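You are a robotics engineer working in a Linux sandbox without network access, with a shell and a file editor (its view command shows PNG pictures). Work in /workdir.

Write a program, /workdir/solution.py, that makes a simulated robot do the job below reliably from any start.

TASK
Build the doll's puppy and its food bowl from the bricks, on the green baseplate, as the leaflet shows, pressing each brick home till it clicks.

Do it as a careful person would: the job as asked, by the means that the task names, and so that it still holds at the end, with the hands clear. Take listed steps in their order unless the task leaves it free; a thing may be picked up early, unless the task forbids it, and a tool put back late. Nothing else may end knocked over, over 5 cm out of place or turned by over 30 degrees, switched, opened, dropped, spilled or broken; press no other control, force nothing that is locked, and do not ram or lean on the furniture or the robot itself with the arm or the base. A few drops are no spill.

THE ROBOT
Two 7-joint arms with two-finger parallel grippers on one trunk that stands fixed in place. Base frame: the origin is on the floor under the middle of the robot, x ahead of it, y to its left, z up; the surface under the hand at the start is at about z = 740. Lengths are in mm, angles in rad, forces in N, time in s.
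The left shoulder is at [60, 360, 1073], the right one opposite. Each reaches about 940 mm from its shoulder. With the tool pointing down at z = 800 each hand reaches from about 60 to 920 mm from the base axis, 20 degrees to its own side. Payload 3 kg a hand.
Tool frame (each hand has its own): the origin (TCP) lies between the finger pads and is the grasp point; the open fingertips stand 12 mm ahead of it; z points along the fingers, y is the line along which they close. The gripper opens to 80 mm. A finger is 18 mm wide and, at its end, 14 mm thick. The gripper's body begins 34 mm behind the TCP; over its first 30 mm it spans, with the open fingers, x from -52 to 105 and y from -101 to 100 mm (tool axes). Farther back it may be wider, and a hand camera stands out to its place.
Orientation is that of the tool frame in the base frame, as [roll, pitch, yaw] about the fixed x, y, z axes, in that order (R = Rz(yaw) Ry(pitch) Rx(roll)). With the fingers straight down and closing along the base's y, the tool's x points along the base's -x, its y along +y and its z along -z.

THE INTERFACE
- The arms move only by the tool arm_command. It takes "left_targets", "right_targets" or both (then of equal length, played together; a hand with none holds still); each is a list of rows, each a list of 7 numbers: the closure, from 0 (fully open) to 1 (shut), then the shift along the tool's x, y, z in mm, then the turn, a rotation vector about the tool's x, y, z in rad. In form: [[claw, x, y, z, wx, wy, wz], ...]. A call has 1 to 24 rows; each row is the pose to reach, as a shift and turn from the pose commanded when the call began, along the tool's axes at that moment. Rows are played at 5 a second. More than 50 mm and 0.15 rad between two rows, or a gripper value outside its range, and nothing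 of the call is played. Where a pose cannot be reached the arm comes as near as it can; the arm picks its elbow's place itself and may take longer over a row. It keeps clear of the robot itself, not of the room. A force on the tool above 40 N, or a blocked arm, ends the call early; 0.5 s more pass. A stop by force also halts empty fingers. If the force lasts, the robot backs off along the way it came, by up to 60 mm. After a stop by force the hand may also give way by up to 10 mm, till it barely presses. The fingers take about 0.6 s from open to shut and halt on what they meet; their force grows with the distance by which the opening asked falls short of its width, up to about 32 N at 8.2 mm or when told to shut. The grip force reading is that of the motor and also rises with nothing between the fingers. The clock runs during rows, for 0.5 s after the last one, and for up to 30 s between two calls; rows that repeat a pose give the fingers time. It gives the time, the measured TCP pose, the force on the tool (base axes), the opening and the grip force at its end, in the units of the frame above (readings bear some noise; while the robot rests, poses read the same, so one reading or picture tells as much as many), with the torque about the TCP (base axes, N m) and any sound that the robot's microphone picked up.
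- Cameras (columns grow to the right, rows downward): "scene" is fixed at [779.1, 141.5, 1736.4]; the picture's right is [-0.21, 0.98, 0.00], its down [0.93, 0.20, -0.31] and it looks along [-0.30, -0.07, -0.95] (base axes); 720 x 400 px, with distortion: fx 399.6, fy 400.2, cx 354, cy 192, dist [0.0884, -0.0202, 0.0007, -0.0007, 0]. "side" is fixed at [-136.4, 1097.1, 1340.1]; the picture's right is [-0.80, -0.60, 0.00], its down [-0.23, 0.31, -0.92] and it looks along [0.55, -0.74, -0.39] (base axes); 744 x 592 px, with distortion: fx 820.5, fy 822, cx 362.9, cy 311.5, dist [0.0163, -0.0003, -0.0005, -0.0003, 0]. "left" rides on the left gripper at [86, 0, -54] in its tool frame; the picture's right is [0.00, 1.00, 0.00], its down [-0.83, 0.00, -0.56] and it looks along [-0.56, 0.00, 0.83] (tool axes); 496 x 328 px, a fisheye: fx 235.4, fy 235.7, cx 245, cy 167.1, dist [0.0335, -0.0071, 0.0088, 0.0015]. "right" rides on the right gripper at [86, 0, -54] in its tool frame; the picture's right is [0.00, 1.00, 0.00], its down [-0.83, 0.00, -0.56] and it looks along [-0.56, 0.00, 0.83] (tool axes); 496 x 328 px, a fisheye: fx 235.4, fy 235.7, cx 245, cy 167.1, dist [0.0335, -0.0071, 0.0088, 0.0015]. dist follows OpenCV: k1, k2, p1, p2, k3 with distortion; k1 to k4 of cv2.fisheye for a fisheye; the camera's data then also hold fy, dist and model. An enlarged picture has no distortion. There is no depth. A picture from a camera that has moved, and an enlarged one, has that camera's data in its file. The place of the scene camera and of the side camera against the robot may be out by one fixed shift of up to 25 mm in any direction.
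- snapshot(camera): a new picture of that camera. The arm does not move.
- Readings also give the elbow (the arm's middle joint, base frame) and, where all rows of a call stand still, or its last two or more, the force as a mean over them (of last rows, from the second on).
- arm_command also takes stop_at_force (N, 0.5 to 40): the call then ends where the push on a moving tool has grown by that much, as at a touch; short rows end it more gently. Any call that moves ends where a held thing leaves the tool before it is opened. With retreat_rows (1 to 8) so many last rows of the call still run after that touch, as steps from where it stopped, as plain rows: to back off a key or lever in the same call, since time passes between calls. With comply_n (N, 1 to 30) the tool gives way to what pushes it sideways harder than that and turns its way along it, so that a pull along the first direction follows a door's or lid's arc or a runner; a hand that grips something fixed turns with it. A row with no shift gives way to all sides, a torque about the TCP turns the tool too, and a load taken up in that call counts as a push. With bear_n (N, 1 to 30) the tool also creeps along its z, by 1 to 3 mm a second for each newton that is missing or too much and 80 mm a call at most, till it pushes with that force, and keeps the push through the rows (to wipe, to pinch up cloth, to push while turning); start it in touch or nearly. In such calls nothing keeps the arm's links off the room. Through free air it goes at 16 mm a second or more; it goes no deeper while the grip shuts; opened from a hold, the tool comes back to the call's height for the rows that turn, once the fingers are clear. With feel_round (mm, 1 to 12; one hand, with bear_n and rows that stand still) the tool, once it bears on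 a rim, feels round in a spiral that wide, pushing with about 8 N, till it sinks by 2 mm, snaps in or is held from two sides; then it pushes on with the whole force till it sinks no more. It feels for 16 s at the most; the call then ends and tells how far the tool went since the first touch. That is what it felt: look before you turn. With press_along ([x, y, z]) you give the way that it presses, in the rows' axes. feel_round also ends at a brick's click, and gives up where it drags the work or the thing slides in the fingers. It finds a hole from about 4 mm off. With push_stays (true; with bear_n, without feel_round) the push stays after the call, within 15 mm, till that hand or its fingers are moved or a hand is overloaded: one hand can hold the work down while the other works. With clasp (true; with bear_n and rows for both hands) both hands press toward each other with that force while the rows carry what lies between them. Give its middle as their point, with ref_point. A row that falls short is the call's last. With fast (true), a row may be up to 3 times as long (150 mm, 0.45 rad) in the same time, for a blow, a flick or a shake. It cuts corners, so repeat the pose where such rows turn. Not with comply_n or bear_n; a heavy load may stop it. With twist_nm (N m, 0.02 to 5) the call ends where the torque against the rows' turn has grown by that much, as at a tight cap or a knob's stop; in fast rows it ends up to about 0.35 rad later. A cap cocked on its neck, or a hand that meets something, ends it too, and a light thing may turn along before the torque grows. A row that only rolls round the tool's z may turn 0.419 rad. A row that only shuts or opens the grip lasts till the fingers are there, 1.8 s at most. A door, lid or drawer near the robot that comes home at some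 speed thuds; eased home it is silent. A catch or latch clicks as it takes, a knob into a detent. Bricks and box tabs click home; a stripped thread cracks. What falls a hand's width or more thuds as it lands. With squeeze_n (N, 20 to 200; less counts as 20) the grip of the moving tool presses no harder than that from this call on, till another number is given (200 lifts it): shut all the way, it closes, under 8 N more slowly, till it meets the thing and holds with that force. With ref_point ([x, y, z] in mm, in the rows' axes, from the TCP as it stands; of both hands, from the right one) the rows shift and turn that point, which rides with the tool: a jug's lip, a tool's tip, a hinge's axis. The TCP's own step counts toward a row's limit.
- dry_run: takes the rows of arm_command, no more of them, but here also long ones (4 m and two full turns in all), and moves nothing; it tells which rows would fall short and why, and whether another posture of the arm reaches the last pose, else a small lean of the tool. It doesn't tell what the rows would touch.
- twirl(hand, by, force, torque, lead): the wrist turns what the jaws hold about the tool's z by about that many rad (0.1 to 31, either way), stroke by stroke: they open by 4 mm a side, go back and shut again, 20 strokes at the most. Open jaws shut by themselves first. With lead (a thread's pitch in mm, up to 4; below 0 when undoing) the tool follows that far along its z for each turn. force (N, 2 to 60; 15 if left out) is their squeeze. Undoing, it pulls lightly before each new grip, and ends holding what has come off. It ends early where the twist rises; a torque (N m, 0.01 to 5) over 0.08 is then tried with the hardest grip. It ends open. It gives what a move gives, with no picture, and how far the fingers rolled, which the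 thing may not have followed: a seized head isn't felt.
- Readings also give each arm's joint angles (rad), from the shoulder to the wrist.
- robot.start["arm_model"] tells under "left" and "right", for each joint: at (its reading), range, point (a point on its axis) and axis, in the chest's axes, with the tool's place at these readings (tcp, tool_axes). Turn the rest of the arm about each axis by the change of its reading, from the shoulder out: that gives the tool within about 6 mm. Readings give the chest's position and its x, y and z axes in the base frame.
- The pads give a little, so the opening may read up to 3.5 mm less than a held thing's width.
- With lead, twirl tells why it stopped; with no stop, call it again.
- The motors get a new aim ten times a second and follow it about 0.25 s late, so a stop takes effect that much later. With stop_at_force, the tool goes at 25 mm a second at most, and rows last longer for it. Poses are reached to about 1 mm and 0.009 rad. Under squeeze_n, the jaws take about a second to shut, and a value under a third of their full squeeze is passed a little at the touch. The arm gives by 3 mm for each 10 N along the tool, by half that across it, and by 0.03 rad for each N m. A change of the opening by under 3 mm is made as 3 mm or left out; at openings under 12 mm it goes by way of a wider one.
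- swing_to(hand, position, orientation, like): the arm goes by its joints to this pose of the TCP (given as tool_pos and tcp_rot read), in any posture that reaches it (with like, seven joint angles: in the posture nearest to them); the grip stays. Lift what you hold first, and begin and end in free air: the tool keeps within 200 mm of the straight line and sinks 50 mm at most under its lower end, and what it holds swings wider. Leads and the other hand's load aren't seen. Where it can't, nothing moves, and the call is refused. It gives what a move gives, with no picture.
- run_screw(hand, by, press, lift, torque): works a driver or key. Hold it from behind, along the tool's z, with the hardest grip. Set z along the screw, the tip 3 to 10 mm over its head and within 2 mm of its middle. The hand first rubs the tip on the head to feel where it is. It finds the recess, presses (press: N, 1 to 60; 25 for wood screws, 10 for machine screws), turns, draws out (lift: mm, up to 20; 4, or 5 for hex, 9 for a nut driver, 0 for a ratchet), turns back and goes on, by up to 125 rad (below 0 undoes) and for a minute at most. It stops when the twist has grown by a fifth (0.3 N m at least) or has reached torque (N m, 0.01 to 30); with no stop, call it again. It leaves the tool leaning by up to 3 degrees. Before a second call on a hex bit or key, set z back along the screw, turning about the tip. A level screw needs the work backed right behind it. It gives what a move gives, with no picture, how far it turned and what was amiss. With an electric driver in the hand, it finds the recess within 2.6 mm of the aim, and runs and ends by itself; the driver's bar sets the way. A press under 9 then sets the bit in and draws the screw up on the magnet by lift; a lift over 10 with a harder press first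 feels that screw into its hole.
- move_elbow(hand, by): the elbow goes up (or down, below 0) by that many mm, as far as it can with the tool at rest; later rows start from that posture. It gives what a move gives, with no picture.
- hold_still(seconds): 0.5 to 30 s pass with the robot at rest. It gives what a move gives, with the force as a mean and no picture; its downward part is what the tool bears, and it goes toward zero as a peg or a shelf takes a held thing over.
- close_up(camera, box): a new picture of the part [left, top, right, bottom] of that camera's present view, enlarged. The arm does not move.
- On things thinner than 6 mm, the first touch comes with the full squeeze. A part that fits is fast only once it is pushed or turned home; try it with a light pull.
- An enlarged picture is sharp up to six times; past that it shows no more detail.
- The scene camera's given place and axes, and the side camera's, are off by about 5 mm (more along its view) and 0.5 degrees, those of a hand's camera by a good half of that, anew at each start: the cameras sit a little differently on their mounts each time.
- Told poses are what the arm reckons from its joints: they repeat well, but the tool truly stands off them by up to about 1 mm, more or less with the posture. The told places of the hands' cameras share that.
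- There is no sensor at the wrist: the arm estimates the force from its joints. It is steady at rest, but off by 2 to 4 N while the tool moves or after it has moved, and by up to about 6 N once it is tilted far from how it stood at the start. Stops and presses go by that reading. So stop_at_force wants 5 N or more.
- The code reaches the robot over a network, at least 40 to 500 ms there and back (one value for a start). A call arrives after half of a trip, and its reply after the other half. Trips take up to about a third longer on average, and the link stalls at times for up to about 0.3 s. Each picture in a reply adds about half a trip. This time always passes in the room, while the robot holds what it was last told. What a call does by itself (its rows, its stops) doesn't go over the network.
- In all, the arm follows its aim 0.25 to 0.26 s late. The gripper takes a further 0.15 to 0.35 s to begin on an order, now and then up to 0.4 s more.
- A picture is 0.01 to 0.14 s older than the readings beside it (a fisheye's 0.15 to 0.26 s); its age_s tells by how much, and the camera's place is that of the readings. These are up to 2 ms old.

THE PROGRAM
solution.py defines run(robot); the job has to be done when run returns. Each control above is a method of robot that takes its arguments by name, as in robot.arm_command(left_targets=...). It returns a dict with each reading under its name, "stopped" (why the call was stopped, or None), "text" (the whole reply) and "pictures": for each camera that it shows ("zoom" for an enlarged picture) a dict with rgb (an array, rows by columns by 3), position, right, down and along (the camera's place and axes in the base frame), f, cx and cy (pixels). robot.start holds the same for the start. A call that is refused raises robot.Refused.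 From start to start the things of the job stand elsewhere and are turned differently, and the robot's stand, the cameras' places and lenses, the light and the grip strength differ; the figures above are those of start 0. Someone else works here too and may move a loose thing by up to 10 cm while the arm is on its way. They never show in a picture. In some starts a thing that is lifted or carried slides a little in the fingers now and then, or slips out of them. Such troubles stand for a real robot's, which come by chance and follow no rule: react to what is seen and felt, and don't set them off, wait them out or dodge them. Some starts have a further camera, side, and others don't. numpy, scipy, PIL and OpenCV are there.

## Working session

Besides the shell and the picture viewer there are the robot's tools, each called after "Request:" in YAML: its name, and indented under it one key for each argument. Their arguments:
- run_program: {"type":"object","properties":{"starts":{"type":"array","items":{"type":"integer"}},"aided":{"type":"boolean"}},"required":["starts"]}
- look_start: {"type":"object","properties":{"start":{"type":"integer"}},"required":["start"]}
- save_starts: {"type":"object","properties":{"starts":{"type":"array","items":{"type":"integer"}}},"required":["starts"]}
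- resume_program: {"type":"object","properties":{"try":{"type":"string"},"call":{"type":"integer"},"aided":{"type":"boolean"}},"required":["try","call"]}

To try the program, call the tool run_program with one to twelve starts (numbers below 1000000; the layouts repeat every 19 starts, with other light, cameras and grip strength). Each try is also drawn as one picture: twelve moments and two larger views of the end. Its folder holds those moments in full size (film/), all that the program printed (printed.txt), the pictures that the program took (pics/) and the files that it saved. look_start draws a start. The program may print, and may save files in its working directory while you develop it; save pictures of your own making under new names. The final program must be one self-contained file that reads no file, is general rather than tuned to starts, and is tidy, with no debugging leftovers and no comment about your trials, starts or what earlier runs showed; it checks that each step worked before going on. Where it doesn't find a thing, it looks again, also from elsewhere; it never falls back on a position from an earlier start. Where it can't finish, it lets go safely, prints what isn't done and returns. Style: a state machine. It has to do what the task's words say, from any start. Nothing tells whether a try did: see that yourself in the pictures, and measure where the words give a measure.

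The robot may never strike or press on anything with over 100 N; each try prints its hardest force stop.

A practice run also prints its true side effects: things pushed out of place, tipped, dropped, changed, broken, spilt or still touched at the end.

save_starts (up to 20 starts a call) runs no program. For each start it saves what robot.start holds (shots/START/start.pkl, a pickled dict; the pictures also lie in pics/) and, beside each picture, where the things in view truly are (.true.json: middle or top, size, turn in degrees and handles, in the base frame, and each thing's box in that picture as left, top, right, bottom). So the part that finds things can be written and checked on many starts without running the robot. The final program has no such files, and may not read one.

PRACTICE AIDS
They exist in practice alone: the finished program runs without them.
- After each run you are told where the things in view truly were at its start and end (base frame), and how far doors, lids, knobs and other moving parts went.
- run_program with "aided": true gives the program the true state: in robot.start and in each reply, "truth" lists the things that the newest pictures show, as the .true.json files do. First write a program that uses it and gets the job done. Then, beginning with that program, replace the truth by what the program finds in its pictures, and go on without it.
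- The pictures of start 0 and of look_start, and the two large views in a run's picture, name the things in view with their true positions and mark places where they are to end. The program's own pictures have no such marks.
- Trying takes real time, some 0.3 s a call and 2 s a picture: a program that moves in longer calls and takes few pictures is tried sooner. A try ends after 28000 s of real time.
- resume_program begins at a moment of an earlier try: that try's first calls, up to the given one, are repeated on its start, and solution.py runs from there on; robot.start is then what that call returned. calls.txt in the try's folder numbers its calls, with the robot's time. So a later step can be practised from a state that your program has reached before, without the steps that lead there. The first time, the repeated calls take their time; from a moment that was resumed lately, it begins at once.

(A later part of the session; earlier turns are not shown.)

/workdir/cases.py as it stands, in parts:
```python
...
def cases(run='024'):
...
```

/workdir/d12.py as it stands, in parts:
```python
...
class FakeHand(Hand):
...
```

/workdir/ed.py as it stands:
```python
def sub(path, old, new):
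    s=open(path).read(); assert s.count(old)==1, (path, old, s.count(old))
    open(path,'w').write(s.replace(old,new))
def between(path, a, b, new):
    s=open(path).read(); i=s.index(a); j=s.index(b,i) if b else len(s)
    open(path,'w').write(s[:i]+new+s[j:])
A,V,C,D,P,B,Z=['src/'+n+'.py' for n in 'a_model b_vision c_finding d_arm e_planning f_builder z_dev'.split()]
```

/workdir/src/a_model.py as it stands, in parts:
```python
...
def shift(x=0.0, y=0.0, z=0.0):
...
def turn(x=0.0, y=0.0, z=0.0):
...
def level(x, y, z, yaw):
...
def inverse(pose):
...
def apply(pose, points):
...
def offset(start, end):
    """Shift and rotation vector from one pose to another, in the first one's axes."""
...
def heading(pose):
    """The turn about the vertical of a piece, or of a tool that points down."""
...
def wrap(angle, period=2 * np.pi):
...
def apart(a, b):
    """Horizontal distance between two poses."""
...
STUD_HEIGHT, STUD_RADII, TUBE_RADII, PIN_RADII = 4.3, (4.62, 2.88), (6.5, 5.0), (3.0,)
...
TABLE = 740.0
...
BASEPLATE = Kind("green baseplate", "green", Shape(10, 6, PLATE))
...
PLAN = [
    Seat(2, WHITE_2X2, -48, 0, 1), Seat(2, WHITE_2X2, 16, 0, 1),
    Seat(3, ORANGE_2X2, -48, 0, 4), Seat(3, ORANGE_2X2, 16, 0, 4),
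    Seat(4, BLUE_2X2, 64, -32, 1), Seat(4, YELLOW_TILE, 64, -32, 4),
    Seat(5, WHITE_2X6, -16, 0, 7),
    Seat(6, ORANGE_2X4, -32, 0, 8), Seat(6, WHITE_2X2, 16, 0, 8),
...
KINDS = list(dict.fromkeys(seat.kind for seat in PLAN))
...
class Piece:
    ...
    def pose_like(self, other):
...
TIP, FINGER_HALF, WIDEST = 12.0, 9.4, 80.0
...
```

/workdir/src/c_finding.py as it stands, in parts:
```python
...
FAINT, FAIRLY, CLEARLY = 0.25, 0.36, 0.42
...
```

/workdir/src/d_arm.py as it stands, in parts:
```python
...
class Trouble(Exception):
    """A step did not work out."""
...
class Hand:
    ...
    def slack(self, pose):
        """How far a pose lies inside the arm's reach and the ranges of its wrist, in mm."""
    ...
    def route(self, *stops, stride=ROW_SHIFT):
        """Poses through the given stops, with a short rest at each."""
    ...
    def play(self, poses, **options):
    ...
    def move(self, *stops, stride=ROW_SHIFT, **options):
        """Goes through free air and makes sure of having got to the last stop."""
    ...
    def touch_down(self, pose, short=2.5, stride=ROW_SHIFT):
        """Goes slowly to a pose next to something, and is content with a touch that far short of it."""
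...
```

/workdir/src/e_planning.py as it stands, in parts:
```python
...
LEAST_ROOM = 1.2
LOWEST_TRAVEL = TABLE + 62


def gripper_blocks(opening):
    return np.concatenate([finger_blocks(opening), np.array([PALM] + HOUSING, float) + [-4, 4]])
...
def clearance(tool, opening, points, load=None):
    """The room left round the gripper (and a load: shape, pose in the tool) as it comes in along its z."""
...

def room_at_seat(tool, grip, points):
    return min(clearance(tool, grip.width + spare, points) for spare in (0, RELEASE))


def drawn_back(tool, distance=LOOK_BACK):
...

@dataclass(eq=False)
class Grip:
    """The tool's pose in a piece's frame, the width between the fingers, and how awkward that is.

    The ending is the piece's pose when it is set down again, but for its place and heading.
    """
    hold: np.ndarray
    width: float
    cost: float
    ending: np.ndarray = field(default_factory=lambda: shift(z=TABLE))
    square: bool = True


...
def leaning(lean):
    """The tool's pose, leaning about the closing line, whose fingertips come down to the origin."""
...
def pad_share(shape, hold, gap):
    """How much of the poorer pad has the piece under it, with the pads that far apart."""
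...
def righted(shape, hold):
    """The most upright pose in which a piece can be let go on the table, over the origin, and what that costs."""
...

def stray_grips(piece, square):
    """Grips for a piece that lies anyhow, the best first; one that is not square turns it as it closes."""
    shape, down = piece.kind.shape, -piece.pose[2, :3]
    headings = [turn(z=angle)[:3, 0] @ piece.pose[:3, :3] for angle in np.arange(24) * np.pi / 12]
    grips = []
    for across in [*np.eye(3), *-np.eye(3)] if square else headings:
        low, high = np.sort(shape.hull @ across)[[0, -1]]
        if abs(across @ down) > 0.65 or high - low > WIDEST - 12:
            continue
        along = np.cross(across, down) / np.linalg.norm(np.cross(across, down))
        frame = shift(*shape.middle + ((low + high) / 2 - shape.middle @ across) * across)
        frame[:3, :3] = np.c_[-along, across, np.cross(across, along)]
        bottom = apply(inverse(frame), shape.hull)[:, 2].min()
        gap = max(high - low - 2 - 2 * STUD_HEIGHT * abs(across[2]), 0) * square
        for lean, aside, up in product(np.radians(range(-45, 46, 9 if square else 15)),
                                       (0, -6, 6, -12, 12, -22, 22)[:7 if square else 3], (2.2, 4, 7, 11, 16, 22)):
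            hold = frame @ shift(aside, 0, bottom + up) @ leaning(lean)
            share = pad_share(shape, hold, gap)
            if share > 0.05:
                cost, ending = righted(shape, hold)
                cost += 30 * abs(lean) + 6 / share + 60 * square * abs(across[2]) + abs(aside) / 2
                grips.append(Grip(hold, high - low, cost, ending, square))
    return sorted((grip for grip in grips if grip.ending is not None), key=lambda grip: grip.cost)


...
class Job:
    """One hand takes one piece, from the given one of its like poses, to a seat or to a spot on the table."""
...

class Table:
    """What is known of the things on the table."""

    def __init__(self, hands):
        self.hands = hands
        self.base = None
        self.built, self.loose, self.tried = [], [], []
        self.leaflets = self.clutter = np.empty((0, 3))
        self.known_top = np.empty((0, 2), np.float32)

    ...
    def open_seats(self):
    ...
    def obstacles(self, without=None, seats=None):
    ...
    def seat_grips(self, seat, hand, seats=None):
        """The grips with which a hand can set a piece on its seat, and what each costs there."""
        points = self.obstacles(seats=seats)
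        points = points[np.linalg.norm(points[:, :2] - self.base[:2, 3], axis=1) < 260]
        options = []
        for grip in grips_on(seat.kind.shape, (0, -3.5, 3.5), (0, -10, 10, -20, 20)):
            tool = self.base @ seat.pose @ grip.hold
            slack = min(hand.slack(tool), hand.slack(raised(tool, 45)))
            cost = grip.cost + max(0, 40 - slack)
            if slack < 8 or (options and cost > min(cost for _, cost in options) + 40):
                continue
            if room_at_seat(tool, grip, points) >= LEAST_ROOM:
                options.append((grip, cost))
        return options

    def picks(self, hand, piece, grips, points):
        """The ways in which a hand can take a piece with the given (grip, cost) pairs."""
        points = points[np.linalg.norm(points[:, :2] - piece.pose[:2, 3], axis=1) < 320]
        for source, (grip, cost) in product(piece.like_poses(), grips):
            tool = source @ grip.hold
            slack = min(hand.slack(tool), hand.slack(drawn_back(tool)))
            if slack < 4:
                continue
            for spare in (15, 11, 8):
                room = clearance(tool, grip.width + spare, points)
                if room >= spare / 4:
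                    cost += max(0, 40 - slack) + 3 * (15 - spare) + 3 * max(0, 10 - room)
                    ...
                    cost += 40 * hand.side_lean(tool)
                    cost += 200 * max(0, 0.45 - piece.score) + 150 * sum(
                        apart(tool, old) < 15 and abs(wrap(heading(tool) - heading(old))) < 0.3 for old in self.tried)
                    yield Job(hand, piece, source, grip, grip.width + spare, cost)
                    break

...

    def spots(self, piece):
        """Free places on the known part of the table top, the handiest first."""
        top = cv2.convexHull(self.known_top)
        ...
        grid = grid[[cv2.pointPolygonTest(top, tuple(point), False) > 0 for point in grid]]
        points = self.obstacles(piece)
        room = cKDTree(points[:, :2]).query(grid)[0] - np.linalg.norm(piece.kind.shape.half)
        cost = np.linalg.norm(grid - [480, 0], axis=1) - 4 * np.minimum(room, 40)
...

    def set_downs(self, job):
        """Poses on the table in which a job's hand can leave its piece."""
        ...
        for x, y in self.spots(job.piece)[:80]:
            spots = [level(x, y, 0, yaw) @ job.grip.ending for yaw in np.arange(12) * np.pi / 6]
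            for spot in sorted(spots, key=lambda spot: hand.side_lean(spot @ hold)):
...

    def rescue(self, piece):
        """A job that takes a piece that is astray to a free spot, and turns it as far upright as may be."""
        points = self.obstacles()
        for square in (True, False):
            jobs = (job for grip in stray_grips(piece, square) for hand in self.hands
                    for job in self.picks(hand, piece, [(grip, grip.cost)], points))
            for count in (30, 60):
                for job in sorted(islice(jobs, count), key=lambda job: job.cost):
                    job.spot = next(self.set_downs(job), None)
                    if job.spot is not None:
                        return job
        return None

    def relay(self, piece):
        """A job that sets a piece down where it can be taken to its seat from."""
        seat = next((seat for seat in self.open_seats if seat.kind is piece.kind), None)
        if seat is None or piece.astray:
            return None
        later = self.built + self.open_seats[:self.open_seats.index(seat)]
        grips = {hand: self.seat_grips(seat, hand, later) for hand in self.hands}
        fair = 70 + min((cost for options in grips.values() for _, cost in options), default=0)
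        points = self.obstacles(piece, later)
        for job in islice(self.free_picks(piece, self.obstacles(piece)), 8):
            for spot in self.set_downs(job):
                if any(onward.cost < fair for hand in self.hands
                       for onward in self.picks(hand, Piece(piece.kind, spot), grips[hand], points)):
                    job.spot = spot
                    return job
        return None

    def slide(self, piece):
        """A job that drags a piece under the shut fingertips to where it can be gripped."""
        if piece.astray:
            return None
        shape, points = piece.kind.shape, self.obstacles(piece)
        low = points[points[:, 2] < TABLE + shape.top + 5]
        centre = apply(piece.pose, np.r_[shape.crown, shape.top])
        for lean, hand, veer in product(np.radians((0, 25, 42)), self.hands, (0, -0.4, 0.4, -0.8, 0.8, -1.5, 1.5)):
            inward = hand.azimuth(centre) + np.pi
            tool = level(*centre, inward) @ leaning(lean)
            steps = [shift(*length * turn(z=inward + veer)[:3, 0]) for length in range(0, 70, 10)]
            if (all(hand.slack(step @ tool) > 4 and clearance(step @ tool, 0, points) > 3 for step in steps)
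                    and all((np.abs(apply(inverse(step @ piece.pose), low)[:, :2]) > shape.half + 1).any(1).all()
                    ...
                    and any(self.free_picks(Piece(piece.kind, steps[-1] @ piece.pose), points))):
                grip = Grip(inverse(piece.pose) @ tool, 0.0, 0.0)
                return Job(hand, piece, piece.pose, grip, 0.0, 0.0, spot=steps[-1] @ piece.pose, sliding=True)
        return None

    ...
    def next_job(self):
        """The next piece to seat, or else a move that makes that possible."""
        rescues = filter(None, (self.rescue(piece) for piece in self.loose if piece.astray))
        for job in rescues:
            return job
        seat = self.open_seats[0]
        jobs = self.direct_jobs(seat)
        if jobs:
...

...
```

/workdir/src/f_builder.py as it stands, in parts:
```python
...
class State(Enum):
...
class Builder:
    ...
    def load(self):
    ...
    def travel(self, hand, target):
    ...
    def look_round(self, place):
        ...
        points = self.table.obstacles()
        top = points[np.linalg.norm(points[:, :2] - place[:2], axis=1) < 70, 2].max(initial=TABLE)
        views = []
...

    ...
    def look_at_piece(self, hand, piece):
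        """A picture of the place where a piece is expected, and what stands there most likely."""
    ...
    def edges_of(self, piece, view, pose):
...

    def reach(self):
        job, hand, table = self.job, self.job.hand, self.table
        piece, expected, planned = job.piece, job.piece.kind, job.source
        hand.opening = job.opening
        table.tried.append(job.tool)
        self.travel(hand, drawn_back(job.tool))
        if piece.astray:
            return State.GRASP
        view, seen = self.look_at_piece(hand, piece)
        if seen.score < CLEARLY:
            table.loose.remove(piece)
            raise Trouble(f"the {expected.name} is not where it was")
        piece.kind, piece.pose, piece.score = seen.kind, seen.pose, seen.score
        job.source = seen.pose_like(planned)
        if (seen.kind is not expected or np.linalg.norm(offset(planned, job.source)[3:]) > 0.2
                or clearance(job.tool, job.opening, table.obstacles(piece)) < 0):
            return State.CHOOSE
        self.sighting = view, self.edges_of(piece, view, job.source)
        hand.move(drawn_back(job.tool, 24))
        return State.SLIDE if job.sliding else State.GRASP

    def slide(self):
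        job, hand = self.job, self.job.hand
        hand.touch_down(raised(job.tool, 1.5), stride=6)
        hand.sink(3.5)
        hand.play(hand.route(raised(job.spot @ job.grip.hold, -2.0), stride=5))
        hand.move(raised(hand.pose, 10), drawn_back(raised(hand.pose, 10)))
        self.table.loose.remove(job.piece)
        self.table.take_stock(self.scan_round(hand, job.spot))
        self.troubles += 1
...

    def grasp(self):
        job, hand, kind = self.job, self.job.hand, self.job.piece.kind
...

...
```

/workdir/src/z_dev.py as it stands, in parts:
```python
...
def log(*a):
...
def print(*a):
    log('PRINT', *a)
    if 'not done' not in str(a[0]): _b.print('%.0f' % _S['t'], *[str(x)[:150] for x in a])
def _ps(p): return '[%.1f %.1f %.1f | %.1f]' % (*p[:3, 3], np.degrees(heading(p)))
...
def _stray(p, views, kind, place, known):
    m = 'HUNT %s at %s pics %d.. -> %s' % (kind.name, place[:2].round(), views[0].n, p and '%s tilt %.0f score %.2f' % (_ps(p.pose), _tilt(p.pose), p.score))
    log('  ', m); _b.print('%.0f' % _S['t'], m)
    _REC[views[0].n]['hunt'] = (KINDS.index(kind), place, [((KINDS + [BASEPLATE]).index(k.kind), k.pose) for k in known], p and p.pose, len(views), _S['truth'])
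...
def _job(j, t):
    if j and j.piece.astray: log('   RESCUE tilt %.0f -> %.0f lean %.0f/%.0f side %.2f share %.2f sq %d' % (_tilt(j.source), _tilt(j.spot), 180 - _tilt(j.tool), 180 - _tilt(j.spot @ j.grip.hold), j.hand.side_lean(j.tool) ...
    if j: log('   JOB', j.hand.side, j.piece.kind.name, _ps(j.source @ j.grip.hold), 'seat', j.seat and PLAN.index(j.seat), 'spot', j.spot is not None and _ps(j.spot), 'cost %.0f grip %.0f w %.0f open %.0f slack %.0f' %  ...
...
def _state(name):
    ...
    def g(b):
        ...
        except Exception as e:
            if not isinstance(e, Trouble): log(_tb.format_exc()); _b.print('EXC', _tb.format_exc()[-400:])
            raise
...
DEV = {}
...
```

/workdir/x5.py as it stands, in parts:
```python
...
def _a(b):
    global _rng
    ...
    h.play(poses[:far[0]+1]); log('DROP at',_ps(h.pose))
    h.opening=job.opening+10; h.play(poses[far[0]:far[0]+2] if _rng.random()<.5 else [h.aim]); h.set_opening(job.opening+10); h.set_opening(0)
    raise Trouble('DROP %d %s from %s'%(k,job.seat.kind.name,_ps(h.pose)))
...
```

```bash
cd /workdir && cat show.py; python3 show.py 025_start7 1 191 192 193 194 199 200 201 202; grep -B8 -A6 "not where it was" runs/025_start5/log.txt | cut -c1-200;  grep -B8 -A6 "not where it was" runs/025_start18/log.txt | cut -c1-200
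```

```text
import pickle,sys,glob,cv2,numpy as np
d=glob.glob('/workdir/runs/'+sys.argv[1]+'*')[0]
R=pickle.load(open(d+'/rec.pkl','rb'))['rec']
ims=[]
k=float(sys.argv[2])
for a in sys.argv[3:]:
    raw=a.endswith('r');r=R[int(a.rstrip('r'))];im=cv2.imdecode(r['jpg'],1)
    im=cv2.convertScaleAbs(cv2.resize(im,None,fx=k,fy=k,interpolation=cv2.INTER_CUBIC),alpha=1.2)
    fits=r['fits'] if r['state'] not in('fetch','reach') else sorted(r['fits'],key=lambda f:-f[0])[:1]
    for n,(s,px,p) in enumerate([] if raw else fits):
        for u in px.astype(float): cv2.circle(im,tuple(int(round(((x+.5)*k-.5)*16)) for x in u),12,[(0,255,255),(255,0,255),(0,255,0),(255,255,0)][n%4],-1,cv2.LINE_AA,4)
    cv2.putText(im,'%s %s '%(a,r['state'])+' '.join('%.2f'%f[0] for f in fits),(4,16),0,.55,(255,255,0),1,cv2.LINE_AA);ims.append(im)
cols=min(len(ims),int(2000//(496*k)))
h=max(i.shape[0] for i in ims);w=max(i.shape[1] for i in ims)
o=np.zeros((h*((len(ims)+cols-1)//cols),w*cols,3),np.uint8)
for n,i in enumerate(ims): o[h*(n//cols):h*(n//cols)+i.shape[0],w*(n%cols):w*(n%cols)+i.shape[1]]=i
cv2.imwrite('/workdir/v/m.png',o[...,::-1])
 223.6    cmd l 13  [502.6, 112.4, 849.7] F [-0.1, -1.2, -0.3] w 0.0 j 0.8 0.3 -0.3 2.4 0.1 0.5 -0.5
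 227.3    cmd l 13  [495.7, 82.1, 850.2] F [0.1, -0.1, 1.0] w 0.0 j 1.1 0.3 -0.5 2.3 0.3 0.5 0.8
 228.3    HUNT white 2x2 brick at [518.  94.] pics 58.. -> [519.9 91.7 740.0 | -35.8] tilt 0 score 0.70
 228.3 CHOOSE (real 376 call 143)
 228.3    JOB left white 2x2 brick [519.9 91.7 758.5 | -35.8] seat 1 spot False cost 38 grip 0 w 32 open 47 slack 160
 228.3 REACH (real 379 call 143)
 239.6    cmd l 13  [520.3, 91.2, 796.3] F [0.1, -0.1, 0.5] w 47.0 j 0.7 0.5 -0.2 2.3 0.2 0.4 -0.2
 239.6    seen pic 62 white 2x2 brick 0.16 [523.9 85.8 740.0 | -44.0] expected [519.9 91.7 740.0 | -35.8]
 239.6 PRINT reach: the white 2x2 brick is not where it was
 239.6 RECOVER (real 388 call 145)
 243.8    cmd l 2  [519.9, 91.4, 831.8] F [1.5, 0.2, -0.5] w 47.0 j 0.8 0.4 -0.2 2.3 0.2 0.5 -0.2
 246.5    cmd l 10  [480.0, -18.3, 1060.0] F [0.0, -1.6, -0.9] w 47.0 j 1.0 0.1 -0.2 2.0 0.0 1.1 0.7
 246.5    base [577.9 -83.3 740.0 | -91.4]
 246.5    stock [577.9 -83.3 740.0 | -91.4] missing [] 19
 246.5 CHOOSE (real 397 call 153)
 131.1    cmd l 13  [633.1, 229.6, 849.2] F [0.7, -0.1, -0.6] w 0.0 j 0.4 0.5 -0.2 2.1 0.1 0.6 -0.2
 134.9    cmd l 13  [644.4, 199.1, 849.4] F [-1.1, 0.2, -0.2] w 0.0 j 0.7 0.5 -0.4 2.0 0.3 0.7 1.1
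 134.9    HUNT white 2x2 brick at [657. 221.] pics 58.. -> [655.1 218.0 740.0 | 160.1] tilt 0 score 0.69
 134.9 CHOOSE (real 214 call 97)
 134.9    JOB left white 2x2 brick [651.8 219.2 758.5 | -19.9] seat 0 spot False cost 50 grip 4 w 32 open 47 slack 188
 134.9 REACH (real 215 call 97)
 146.1    cmd l 15  [652.1, 219.0, 796.8] F [-0.5, 0.2, -0.6] w 47.2 j 0.4 0.6 -0.1 2.0 0.1 0.6 -0.2
 146.1    seen pic 62 white 2x2 brick 0.11 [663.3 219.0 740.0 | 168.2] expected [655.1 218.0 740.0 | 160.1]
 146.1 PRINT reach: the white 2x2 brick is not where it was
 146.1 RECOVER (real 226 call 99)
 150.7    cmd l 2  [651.8, 218.7, 832.3] F [0.0, -0.4, -0.6] w 47.2 j 0.4 0.5 -0.1 2.0 0.1 0.6 -0.2
 153.8    cmd l 8  [532.3, 329.2, 1060.2] F [0.9, -0.7, -0.3] w 47.2 j 0.3 -0.2 -0.3 2.3 -0.1 1.0 0.1
 153.8    base [692.2 90.6 740.0 | -96.9]
 153.8    stock [692.2 90.6 740.0 | -96.9] missing [] 20
 153.8 CHOOSE (real 237 call 107)
```

View /workdir/v/m.png

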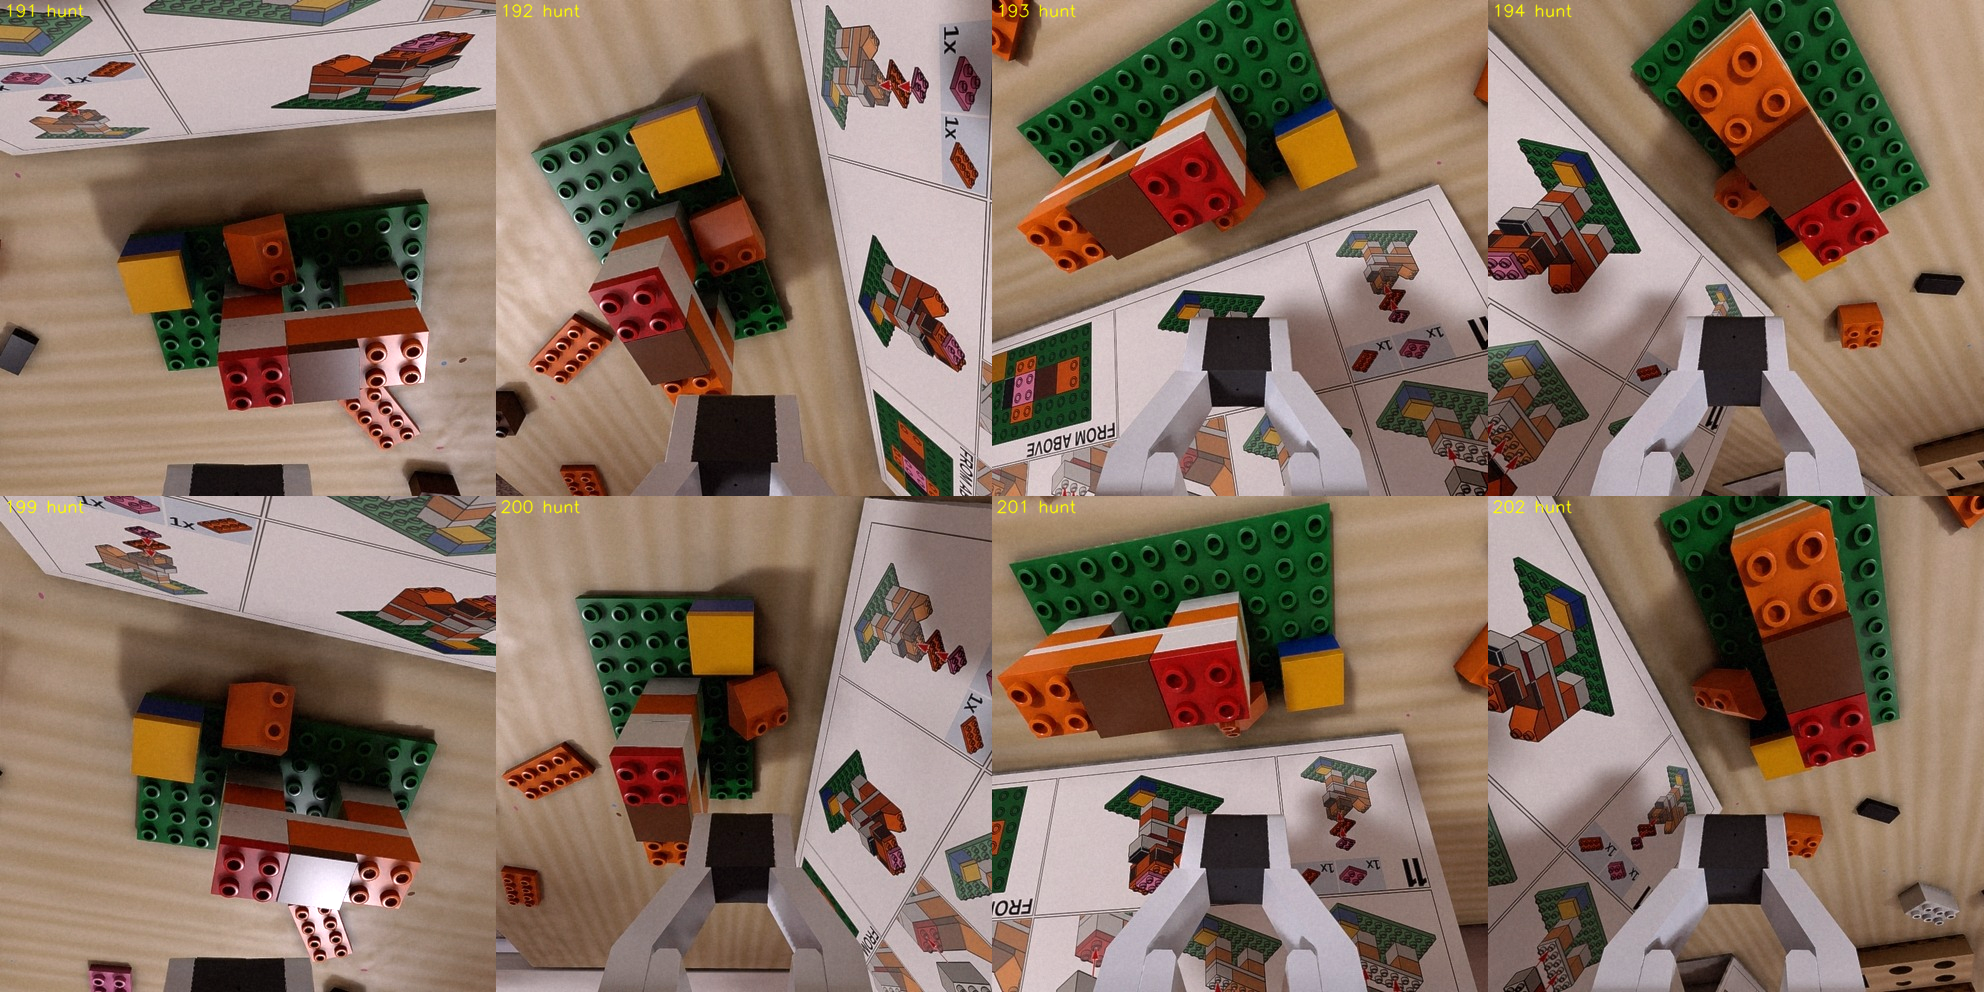

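```bash
cd /workdir && grep -A3 "246.5 CHOOSE" runs/025_start5/log.txt | cut -c1-150; grep -A3 "153.8 CHOOSE" runs/025_start18/log.txt | cut -c1-150; grep -n -B7 -A28 " SLIDE" runs/025_start18/log.txt | cut -c1-170; python3 show.py 025_start5 0.6 61 62; cp v/m.png v/a.png; python3 show.py 025_start18 0.6 61 62; python3 -c "
import cv2,numpy as np
cv2.imwrite('v/m.png',np.hstack([cv2.imread('v/a.png'),cv2.imread('v/m.png')]))"
```

```text
 246.5 CHOOSE (real 397 call 153)
 246.5    JOB left white 2x2 brick [573.2 98.8 758.5 | -100.0] seat 1 spot False cost 40 grip 0 w 32 open 47 slack 176
 246.5 REACH (real 398 call 153)
 255.3    cmd l 22  [574.3, 99.4, 796.4] F [0.5, -0.3, 0.2] w 47.0 j 0.6 0.5 -0.1 2.1 0.1 0.5 -1.4
 153.8 CHOOSE (real 237 call 107)
 153.8    JOB left white 2x2 brick [615.2 172.1 758.5 | -11.8] seat 0 spot False cost 41 grip 0 w 32 open 47 slack 181
 153.8 REACH (real 238 call 107)
 161.7    cmd l 11  [615.2, 172.7, 795.7] F [0.7, -0.4, -0.1] w 47.2 j 0.5 0.6 -0.1 2.1 0.1 0.5 0.0
586- 760.3    JOB left brown 2x2 tile [937.4 338.7 761.6 | 178.6] seat None spot [878.5 340.1 740.0 | 11.7] cost 0 grip 0 w 0 open 0 slack 11
587- 760.3 REACH (real 996 call 489)
588- 765.5    cmd r 18  [380.2, -499.9, 1060.7] F [0.9, 0.4, -0.6] w 38.9 j -0.4 -0.6 -0.0 2.7 -0.0 1.1 -0.4
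589- 771.1    cmd l 24  [778.6, 379.8, 865.7] F [-0.4, -0.2, 1.8] w 0.0 j -0.1 0.7 0.1 1.8 -1.0 0.5 -1.7
590- 774.2    cmd l 11  [911.4, 339.4, 789.7] F [0.5, -1.7, 0.1] w 0.0 j -0.2 1.3 0.3 1.1 -1.0 0.2 -2.5
591- 774.2    seen pic 199 brown 2x2 tile 0.65 [937.9 335.7 740.0 | 11.2] expected [938.4 338.7 740.0 | 11.7]
592- 776.1    cmd l 2  [920.9, 336.5, 778.5] F [1.0, -3.0, 0.8] w 0.0 j -0.2 1.4 0.4 1.0 -1.0 0.2 -2.6
593: 776.1 SLIDE (real 1008 call 494)
594- 778.0    cmd l 5 {'stop_at_force': 9} [936.8, 335.1, 763.2] F [1.3, -3.0, 0.1] w 0.0 j -0.2 1.5 0.5 0.8 -0.9 0.3 -2.7
595- 779.4    cmd l 3  [937.8, 335.5, 762.5] F [0.4, -3.0, 4.6] w 0.0 j -0.2 1.5 0.5 0.7 -0.9 0.3 -2.7
596- 782.9    cmd l 13  [878.7, 340.8, 762.3] F [2.1, -1.8, 3.8] w 0.0 j -0.2 1.2 0.1 1.2 -1.1 -0.0 -2.2
597- 784.5    cmd l 4  [853.4, 341.6, 800.5] F [2.4, -2.8, -0.1] w 0.0 j -0.1 1.0 0.0 1.4 -1.2 -0.1 -2.1
598- 790.2    cmd l 24  [786.2, 417.8, 985.2] F [0.1, 0.1, 0.1] w 0.0 j -0.0 0.8 -0.0 1.2 -0.2 1.4 -0.9
599- 793.0    cmd l 10  [758.5, 449.3, 1060.4] F [0.7, -0.3, -0.4] w 0.0 j -0.1 0.5 -0.1 1.4 0.1 1.3 -0.2
600- 793.0    base [691.8 92.4 740.0 | -96.0]
601- 793.0    stock [691.8 92.4 740.0 | -96.0] missing [] 11
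602- 793.0 CHOOSE (real 1029 call 504)
603- 793.0    JOB left brown 2x2 tile [884.7 342.8 755.1 | 11.9] seat 9 spot False cost 140 grip 38 w 32 open 47 slack 4
604- 793.0 REACH (real 1029 call 504)
605- 798.4    cmd l 11  [877.8, 341.3, 791.8] F [1.4, -0.9, 1.1] w 47.2 j 0.1 1.2 -0.1 0.9 0.1 0.9 0.2
606- 798.4    seen pic 204 brown 2x2 tile 0.68 [880.0 341.4 740.0 | 12.1] expected [881.1 342.1 740.0 | 11.9]
607- 800.2    cmd l 2  [878.7, 341.9, 779.0] F [0.7, -0.1, 0.4] w 47.2 j 0.1 1.3 -0.1 0.9 0.1 0.9 0.2
608- 800.2 GRASP (real 1034 call 507)
609- 802.2    cmd l 2 {'stop_at_force': 9} [884.0, 342.0, 754.8] F [-0.1, 0.7, 0.4] w 47.2 j 0.1 1.4 -0.1 0.7 0.1 0.9 0.2
610- 804.5    cmd l 1  [884.1, 342.0, 754.8] F [-0.1, 0.7, 0.3] w 31.0 j 0.1 1.4 -0.1 0.7 0.1 0.9 0.2 pic 205:0.91
611- 804.5    TAKEN [ 0.77  0.   -1.89  0.   -1.39  0.  ] z 1.37
612- 804.5 APPROACH (real 1038 call 510)
613- 810.0    cmd l 23  [692.6, 104.2, 854.5] F [0.9, -0.1, 0.9] w 31.0 j -0.0 0.7 0.4 1.7 -0.2 0.7 -1.3
614- 810.0    sight err [ 1.38  0.25 29.64 11.1   4.36  1.65] held [-1.01 -0.05  1.75 -2.47 -1.8   1.74] gap 28.5 seat [ 0.49 -0.14  1.06  1.15  1.1   0.44] pic 206:0.60 
615- 810.0 ALIGN (real 1047 call 513)
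616- 812.4    cmd l 2 {'stop_at_force': 9} [692.8, 102.8, 850.1] F [0.2, -0.4, 1.3] w 31.0 j -0.0 0.7 0.4 1.7 -0.2 0.7 -1.2
617- 812.4    sight err [ 0.02 -0.08 25.34  5.14 -1.28  2.11] held [-1.02 -0.04  1.76 -2.98 -1.11  2.04] gap 25.3 seat [ 0.43 -0.03  0.99  1.59  1.14  1.49] pic 208:0.76 
618- 814.6    cmd l 3 {'stop_at_force': 9} [693.2, 103.2, 835.0] F [1.3, -0.3, 0.4] w 31.0 j -0.0 0.7 0.4 1.7 -0.2 0.7 -1.2
619- 814.6    sight err [ 0.09 -0.54  9.89 -8.07  3.79  1.24] held [-1.02 -0.03  1.7  -1.55 -4.57  1.07] gap 9.8 seat [0.09 0.06 1.27 2.79 0.73 1.63] pic 209:0.61 209:0.7
620- 816.4    cmd l 2 {'stop_at_force': 9} [692.8, 103.1, 830.9] F [0.8, -0.4, 0.1] w 31.0 j -0.0 0.8 0.4 1.7 -0.2 0.7 -1.2
621- 816.4    sight err [ 0.11 -0.08  5.68 -4.04 -3.1  -4.26] held [-1.04 -0.05  1.71 -1.42 -1.74  1.02] gap 5.6 seat [0.18 0.07 1.4  3.01 0.7  3.42] pic 210:0.66 210:0.7
```

View /workdir/v/m.png

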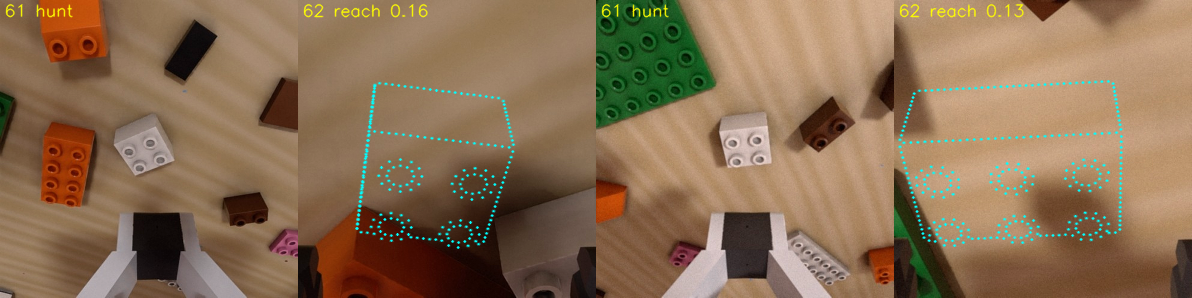

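```bash
cd /workdir && cat > /tmp/e.py <<'EOF'
import sys; sys.path.insert(0,'/workdir')
from ed import *
sub(P,"    square: bool = True\n","")
between(P,'def stray_grips(','@dataclass(eq=False)\nclass Job','''def stray_grips(piece):
    """Grips on opposite faces of a piece that lies anyhow, the best first."""
    shape, down = piece.kind.shape, -piece.pose[2, :3]
    grips = []
    for across in [*np.eye(3), *-np.eye(3)]:
        low, high = np.sort(shape.hull @ across)[[0, -1]]
        if abs(across @ down) > 0.65 or high - low > WIDEST - 12:
            continue
        along = np.cross(across, down) / np.linalg.norm(np.cross(across, down))
        frame = shift(*shape.middle + ((low + high) / 2 - shape.middle @ across) * across)
        frame[:3, :3] = np.c_[-along, across, np.cross(across, along)]
        bottom = apply(inverse(frame), shape.hull)[:, 2].min()
        gap = max(high - low - 2 - 2 * STUD_HEIGHT * abs(across[2]), 0)
        for lean, aside, up in product(np.radians(range(-45, 46, 9)), (0, -6, 6, -12, 12, -22, 22),
                                       (2.2, 4, 7, 11, 16, 22)):
            hold = frame @ shift(aside, 0, bottom + up) @ leaning(lean)
            share = pad_share(shape, hold, gap)
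            if share > 0.05:
                cost, ending = righted(shape, hold)
                cost += 30 * abs(lean) + 6 / share + 60 * abs(across[2]) + abs(aside) / 2
                grips.append(Grip(hold, high - low, cost, ending))
    return sorted((grip for grip in grips if grip.ending is not None), key=lambda grip: grip.cost)


''')
between(P,'''        points = self.obstacles()
        for square in (True, False):''','''    def relay(''','''        points = self.obstacles()
        jobs = (job for grip in stray_grips(piece) for hand in self.hands
                for job in self.picks(hand, piece, [(grip, grip.cost)], points))
        for count in (30, 60):
            for job in sorted(islice(jobs, count), key=lambda job: job.cost):
                job.spot = next(self.set_downs(job), None)
                if job.spot is not None:
                    return job
        return None

    def open_ways(self, piece):
        """Directions in which a piece can be pushed into the open and stay on the table, the freest first."""
        points = self.obstacles(piece)
        walls = cKDTree(points[points[:, 2] > TABLE + BASEPLATE.shape.top + 1, :2])
        middle, ways = apply(piece.pose, piece.kind.shape.middle), []
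        for way in (turn(z=angle)[:3, 0] for angle in HEADINGS):
            path = np.linspace(middle, middle + SLIDE_LENGTH * way, 7)[:, :2]
            room = walls.query(path, distance_upper_bound=100)[0].clip(max=100)
            if room.min() > min(room[0] - 4, 25) and self.inside_top(path[-1]) > min(self.inside_top(path[0]), -25):
                ways.append((room[-1], way))
        return [way for _, way in sorted(ways, key=lambda entry: -entry[0])]

    def shove(self, piece):
        """A job in which the shut fingers push a piece that is astray, and cannot be gripped, into the open."""
        others, points = (nearby(self.obstacles(without), piece.pose, 320) for without in (piece, None))
        surface = apply(piece.pose, piece.kind.shape.surface)
        for way, depth in product(self.open_ways(piece), (8, 4)):
            tips = surface[surface[:, 2] > surface[:, 2].max() - depth].mean(0)
            tips[2] = surface[:, 2].max() - depth
            steps = [shift(*length * way) for length in np.linspace(0, SLIDE_LENGTH, 7)]
            for lean, yaw in product(np.radians((0, -20, 20, -40)), HEADINGS):
                behind = (level(*tips - back * way, yaw) @ leaning(lean) for back in range(14, 66, 3))
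                tool = next((tool for tool in behind if clearance(tool, 0, surface) > 1.5), None)
                if tool is not None and not self.was_tried(tool) and clearance(tool, 0, points) > 1.5:
                    for hand in self.hands:
                        if all(hand.slack(step @ tool) > 20 and clearance(step @ tool, 0, others) > 1.5
                               for step in steps):
                            return sliding_job(hand, piece, tool, steps[-1])
        return None

''')
sub(P,'''class Table:
    """What is known''','''def sliding_job(hand, piece, tool, step):
    grip = Grip(inverse(piece.pose) @ tool, 0.0, 0.0)
    return Job(hand, piece, piece.pose, grip, 0.0, 0.0, spot=step @ piece.pose, sliding=True)


class Table:
    """What is known''')
sub(P,'''                grip = Grip(inverse(piece.pose) @ tool, 0.0, 0.0)
                return Job(hand, piece, piece.pose, grip, 0.0, 0.0, spot=steps[-1] @ piece.pose, sliding=True)
''','''                return sliding_job(hand, piece, tool, steps[-1])
''')
sub(P,"centre = apply(piece.pose, np.r_[shape.crown, shape.top])","centre = apply(piece.pose, np.r_[shape.crown, shape.top - 2])")
sub(P,"            steps = [shift(*length * turn(z=inward + veer)[:3, 0]) for length in range(0, 70, 10)]","            steps = [shift(*length * turn(z=inward + veer)[:3, 0]) for length in np.linspace(0, SLIDE_LENGTH, 7)]")
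sub(P,"LOWEST_TRAVEL = TABLE + 62\n","LOWEST_TRAVEL = TABLE + 62\nSLIDE_LENGTH = 60.0\nHEADINGS = np.arange(12) * np.pi / 6\n")
sub(P,"for yaw in np.arange(12) * np.pi / 6]","for yaw in HEADINGS]")
sub(P,'''def room_at_seat(''','''def nearby(points, pose, radius):
    return points[np.linalg.norm(points[:, :2] - pose[:2, 3], axis=1) < radius]


def room_at_seat(''')
sub(P,'''        points = self.obstacles(seats=seats)
        points = points[np.linalg.norm(points[:, :2] - self.base[:2, 3], axis=1) < 260]
''','''        points = nearby(self.obstacles(seats=seats), self.base, 260)
''')
sub(P,"        points = points[np.linalg.norm(points[:, :2] - piece.pose[:2, 3], axis=1) < 320]\n","        points = nearby(points, piece.pose, 320)\n")
sub(P,'''                    cost += 200 * max(0, 0.45 - piece.score) + 150 * sum(
                        apart(tool, old) < 15 and abs(wrap(heading(tool) - heading(old))) < 0.3 for old in self.tried)
''','''                    cost += 200 * max(0, 0.45 - piece.score) + 150 * self.was_tried(tool)
''')
sub(P,'''    def picks(self''','''    def was_tried(self, tool):
        """How often a piece was gone for with about this tool pose, in vain."""
        return sum(apart(tool, old) < 15 and abs(wrap(heading(tool) - heading(old))) < 0.3 for old in self.tried)

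    def picks(self''')
between(P,'''    def spots(self, piece):''','''        points = self.obstacles(piece)
        room =''','''    def inside_top(self, place):
        """How far a place (x, y) lies inside the known part of the table top."""
        return cv2.pointPolygonTest(cv2.convexHull(self.known_top), tuple(map(float, place)), True)

    def spots(self, piece):
        """Free places on the known part of the table top, the handiest first."""
        ranges = (np.arange(low, high, 20.0) for low, high in zip(self.known_top.min(0), self.known_top.max(0)))
        grid = np.array([place for place in product(*ranges) if self.inside_top(place) > 0])
''')
between(P,'''        rescues = filter(None''','''        seat = self.open_seats[0]
        jobs = self.direct''','''        strays = [piece for piece in self.loose if piece.astray]
        for job in filter(None, chain(map(self.rescue, strays), map(self.shove, strays))):
            return job
''')
between(B,'''    def reach(self):''','''    def grasp(self):''','''    def reach(self):
        job, hand, table = self.job, self.job.hand, self.table
        piece, expected, planned = job.piece, job.piece.kind, job.source
        hand.opening = job.opening
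        table.tried.append(job.tool)
        self.travel(hand, drawn_back(job.tool))
        if not piece.astray:
            view, seen = self.look_at_piece(hand, piece)
            if seen.score < CLEARLY:
                table.loose.remove(piece)
                raise Trouble(f"the {expected.name} is not where it was")
            piece.kind, piece.pose, piece.score = seen.kind, seen.pose, seen.score
            job.source = seen.pose_like(planned)
            if (seen.kind is not expected or np.linalg.norm(offset(planned, job.source)[3:]) > 0.2
                    or clearance(job.tool, job.opening, table.obstacles(piece)) < 0):
                return State.CHOOSE
            self.sighting = view, self.edges_of(piece, view, job.source)
            hand.move(drawn_back(job.tool, 24))
        return State.SLIDE if job.sliding else State.GRASP

    def slide(self):
        job, hand = self.job, self.job.hand
        self.table.loose.remove(job.piece)
        self.troubles += 1
        hand.touch_down(drawn_back(job.tool, 4.5), stride=6)
        hand.play(hand.route(job.tool, job.spot @ job.grip.hold, stride=4), stop_at_force=14)
        return State.RECOVER

''')
sub(B,"top = points[np.linalg.norm(points[:, :2] - place[:2], axis=1) < 70, 2].max(initial=TABLE)","top = nearby(points, shift(*place), 70)[:, 2].max(initial=TABLE)")
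sub(Z,"    if j and j.piece.astray: log('   RESCUE tilt %.0f -> %.0f lean %.0f/%.0f side %.2f share %.2f sq %d'","    if j and j.piece.astray: log('   RESCUE tilt %.0f -> %.0f lean %.0f/%.0f side %.2f share %.2f shove %d'")
sub(Z,"j.grip.square))","j.sliding))")
sub(Z,"    if 'not done' not in str(a[0]): _b.print('%.0f' % _S['t'], *[str(x)[:150] for x in a])","    if 'not done' not in str(a[0]): _say('%.0f' % _S['t'], *[str(x)[:110] for x in a])\ndef _say(*a):\n    _S['said'] = _S.get('said', 0) + 1\n    if _S['said'] <= DEV.get('lines', 8): _b.print(*a)")
sub(Z,"log('  ', m); _b.print('%.0f' % _S['t'], m)","log('  ', m); _say('%.0f' % _S['t'], m)")
sub(Z,"_b.print('EXC', _tb.format_exc()[-400:])","_say('EXC', _tb.format_exc()[-200:])")
EOF
python3 /tmp/e.py && sed -i 's/h.opening=job.opening+10;/h.opening=min(80,job.opening+10);/' x5.py && cat > d21.py <<'EOF'
# offline shove planner on recorded strays
from d12 import *
from multiprocessing import Pool
R=pickle.load(open('/tmp/strays.pkl','rb')); K={k.name:k for k in KINDS+[BASEPLATE]}
import cases as CS
KN={c['name']:c['kind'].name for c in CS.cases()}
rec=pickle.load(open('runs/025_start7/rec.pkl','rb'))['rec']
for n in (191,199):
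    k,place,known,pose,_,_=rec[n]['hunt']; KN['r%d'%n]=KINDS[k].name; R.append(('', 'r%d'%n,pose,1,[((KINDS+[BASEPLATE])[i].name,p) for i,p in known]))
def one(r):
    line,name,pose,score,known=r
    if score<.42 or ONLY and name not in ONLY: return
    T=Table([FakeHand('left'),FakeHand('right')]); T.base=known[0][1]
    T.loose=[Piece(K[n],p) for n,p in known[1:]]
    T.built=[]; T.known_top=np.float32([p[:2,3] for n,p in known])
    p=Piece(K[KN[name]],pose); T.loose.append(p); t=time.time(); j=T.shove(p)
    tilt=lambda q:np.degrees(np.arccos(np.clip(q[2,2],-1,1)))
    s='%5s'%name
    if j: s+=' way %s lean %.0f'%((j.spot-pose)[:2,3].round(),180-tilt(j.tool))
    else: s+=' NONE ways %d'%len(T.open_ways(p))
    return s+' %.0fs'%(time.time()-t)
ONLY=sys.argv[1:]
with Pool(2) as P_: print(*filter(None,P_.map(one,R,1)),sep=' | ')
EOF
time OMP_NUM_THREADS=1 python3 d21.py; OMP_NUM_THREADS=1 python3 d12.py 18 | tail -1
```

```text
  0.1 way [ 0. 60.] lean 0 0s |   0.2 way [-52. -30.] lean 0 0s |   0.3 way [  0. -60.] lean 0 0s |   0.4 NONE ways 9 2s |   0.5 way [60.  0.] lean 0 0s |   0.6 way [60.  0.] lean 0 0s |   0.7 way [30. 52.] lean 0 0s |   0.8 way [60.  0.] lean 0 0s |   0.9 way [-52.  30.] lean 40 0s |  10.1 way [ 0. 60.] lean 0 0s |  10.3 way [-52.  30.] lean 0 0s |  10.4 way [-30.  52.] lean 0 0s |  10.5 way [-52.  30.] lean 20 0s |  10.6 way [ 0. 60.] lean 0 0s |  10.7 way [-30. -52.] lean 0 0s |  11.1 way [-30.  52.] lean 0 0s |  11.2 way [60.  0.] lean 0 0s |  11.3 NONE ways 4 1s |  11.4 way [-52. -30.] lean 20 0s |  11.5 NONE ways 3 1s |  11.7 way [30. 52.] lean 0 0s |  11.8 way [ 30. -52.] lean 0 0s |  11.9 way [  0. -60.] lean 20 0s |  12.1 way [60.  0.] lean 0 0s |  12.2 way [ 30. -52.] lean 0 0s |  12.3 way [-60.   0.] lean 0 0s |   3.1 way [  0. -60.]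 lean 0 0s |   3.2 way [ 0. 60.] lean 0 0s |   3.3 way [ 52. -30.] lean 0 0s |   3.4 way [60.  0.] lean 0 0s |   3.5 NONE ways 4 1s |   4.1 way [60.  0.] lean 0 0s |   4.2 way [  0. -60.] lean 20 1s |   4.3 way [ 30. -52.] lean 0 0s |   4.4 way [ 30. -52.] lean 20 0s |   4.5 way [-52.  30.] lean 0 1s |   4.6 way [-52.  30.] lean 0 0s |   4.7 way [ 30. -52.] lean 0 0s |   4.8 way [30. 52.] lean 20 1s |   4.9 way [-30. -52.] lean 0 0s |   5.1 way [-52. -30.] lean 0 0s |   5.2 way [ 0. 60.] lean 0 0s |   5.3 NONE ways 6 2s |   5.4 way [ 0. 60.] lean 0 0s |   5.5 way [-30.  52.] lean 0 0s |   5.6 way [ 52. -30.] lean 0 0s |   6.2 way [-30. -52.] lean 0 0s |   6.3 way [-30. -52.] lean 0 0s |   6.4 way [-30. -52.] lean 0 0s |   6.5 way [ 0. 60.] lean 0 0s |   6.6 NONE ways 2 1s |   6.7 way [30. 52.] lean 0 0s |   6.8 way [30. 52.] lean 0 0s |   6.9 way [-30. -52.] lean 0 1s |  r191 NONE ways 0 0s |  r199 NONE ways 0 0s
l0:c50/g4 r1:c45/g0 l2:c44/g0 r3:c44/g0 l4:c87/g0 l RELAY yellow 2x2 tile:c136/g53 l5:c52/g4 l6:c46/g0 l RELAY orange sloped brick:c188/g95 l7:c43/g0 r8:c47/g0 l RELAY brown 2x2 tile:c0/g0 l9:c128/g38 r10:c52/g0 l11:c47/g4 l12:c40/g0 r13:c79/g8 l14:c45/g4 r15:c45/g0 l16:c41/g4 l17:c76/g4 r18:c118/g35 l19:c48/g0
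real	0m6.776s
user	0m12.212s
sys	0m0.147s
```

```bash
cd /workdir && cat > ld.py <<'EOF'
# load a Builder state of a dev run offline: b=load(run,call,state)
from dv import *
import io
_NAMED=[*PLAN,*KINDS,BASEPLATE,*[k.shape for k in KINDS]]
def load(run,call=None,state='choose'):
    S,big=pickle.load(open('/workdir/runs/%s/states.pkl'%run,'rb'))
    key=max(k for k in S if k[1]==state and (call is None or k[0]<=call))
    class U(pickle.Unpickler):
        def persistent_load(s,p): return {'g':globals(),'n':_NAMED,'r':[None,None],'b':big}[p[0]][p[1]]
    return U(io.BytesIO(S[key])).load()
def tilt(q): return np.degrees(np.arccos(np.clip(q[2,2],-1,1)))
EOF
grep -n "CHOOSE" runs/025_start7/log.txt | tail -8; python3 - <<'EOF'
from ld import *
for c in (551,580):
    b=load('025_start7',c);T=b.table;p=[p for p in T.loose if p.astray][0]
    print(p.pose[:3,3],T.inside_top(p.pose[:2,3]),T.open_ways(p))
    points=T.obstacles(p); walls=cKDTree(points[points[:,2]>TABLE+BASEPLATE.shape.top+1,:2]); m=apply(p.pose,p.kind.shape.middle)
    for a in HEADINGS:
        way=turn(z=a)[:3,0];path=np.linspace(m,m+60*way,7)[:,:2];print(way[:2],walls.query(path)[0].round(),round(T.inside_top(path[-1])))
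    j=T.shove(p);print(j and (j.tool,j.spot[:3,3]))
EOF
```

```text
691: 853.9 CHOOSE (real 1200 call 551)
712: 919.6 CHOOSE (real 1305 call 573)
721: 972.3 CHOOSE (real 1416 call 603)
731:1031.4 CHOOSE (real 1512 call 634)
741:1085.2 CHOOSE (real 1603 call 664)
751:1143.0 CHOOSE (real 1708 call 695)
761:1205.6 CHOOSE (real 1807 call 729)
771:1259.1 CHOOSE (real 1910 call 759)
[702.92  89.35 750.18] 31.542451904045937 [array([ 0.5 , -0.87,  0.  ]), array([-0., -1.,  0.])]
[1. 0.] [22. 32. 40. 38. 28. 18.  8.] -23
[0.87 0.5 ] [22. 31. 30. 29. 31. 26. 17.] -3
[0.5  0.87] [22. 27. 22. 14. 11. 15. 20.] 26
[0. 1.] [22. 22. 19.  9.  2.  2.  2.] 56
[-0.5   0.87] [22. 17. 12.  8.  4.  4.  8.] 80
[-0.87  0.5 ] [22. 13.  5.  1.  2.  3.  8.] 91
[-1.  0.] [22. 12.  2.  1.  2.  2.  7.] 86
[-0.87 -0.5 ] [22. 13.  5.  2.  2.  3.  1.] 66
[-0.5  -0.87] [22. 17. 12.  7.  2.  2.  1.] 37
[-0. -1.] [22. 22. 22. 22. 22. 22. 21.] 7
[ 0.5  -0.87] [22. 27. 32. 37. 42. 42. 37.] -17
[ 0.87 -0.5 ] [22. 31. 39. 42. 33. 24. 15.] -28
(array([[ -0.94,  -0.  ,  -0.34, 699.21],
       [  0.  ,   1.  ,  -0.  , 107.7 ],
       [  0.34,   0.  ,  -0.94, 780.21],
       [  0.  ,   0.  ,   0.  ,   1.  ]]), array([702.92,  29.35, 750.18]))
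[711.2   98.1  749.61] 27.651533201736992 [array([-0., -1.,  0.])]
[1. 0.] [27. 31. 34. 24. 14.  4.  2.] -32
[0.87 0.5 ] [27. 26. 28. 29. 20. 12.  3.] -12
[0.5  0.87] [27. 21. 17. 19. 24. 30. 28.] 17
[0. 1.] [27. 18.  8.  4.  5.  5.  5.] 47
[-0.5   0.87] [27. 18. 10.  1.  3.  4.  2.] 71
[-0.87  0.5 ] [27. 22. 17. 11.  7.  8. 16.] 82
[-1.  0.] [27. 26. 16.  6.  3.  2.  0.] 77
[-0.87 -0.5 ] [27. 28. 19. 10.  2.  1.  3.] 57
[-0.5  -0.87] [27. 31. 26. 21. 16. 11.  6.] 28
[-0. -1.] [27. 36. 36. 36. 36. 36. 36.] -3
[ 0.5  -0.87] [27. 37. 44. 39. 34. 28. 24.] -27
[ 0.87 -0.5 ] [27. 35. 37. 28. 19. 11.  3.] -37
None
```

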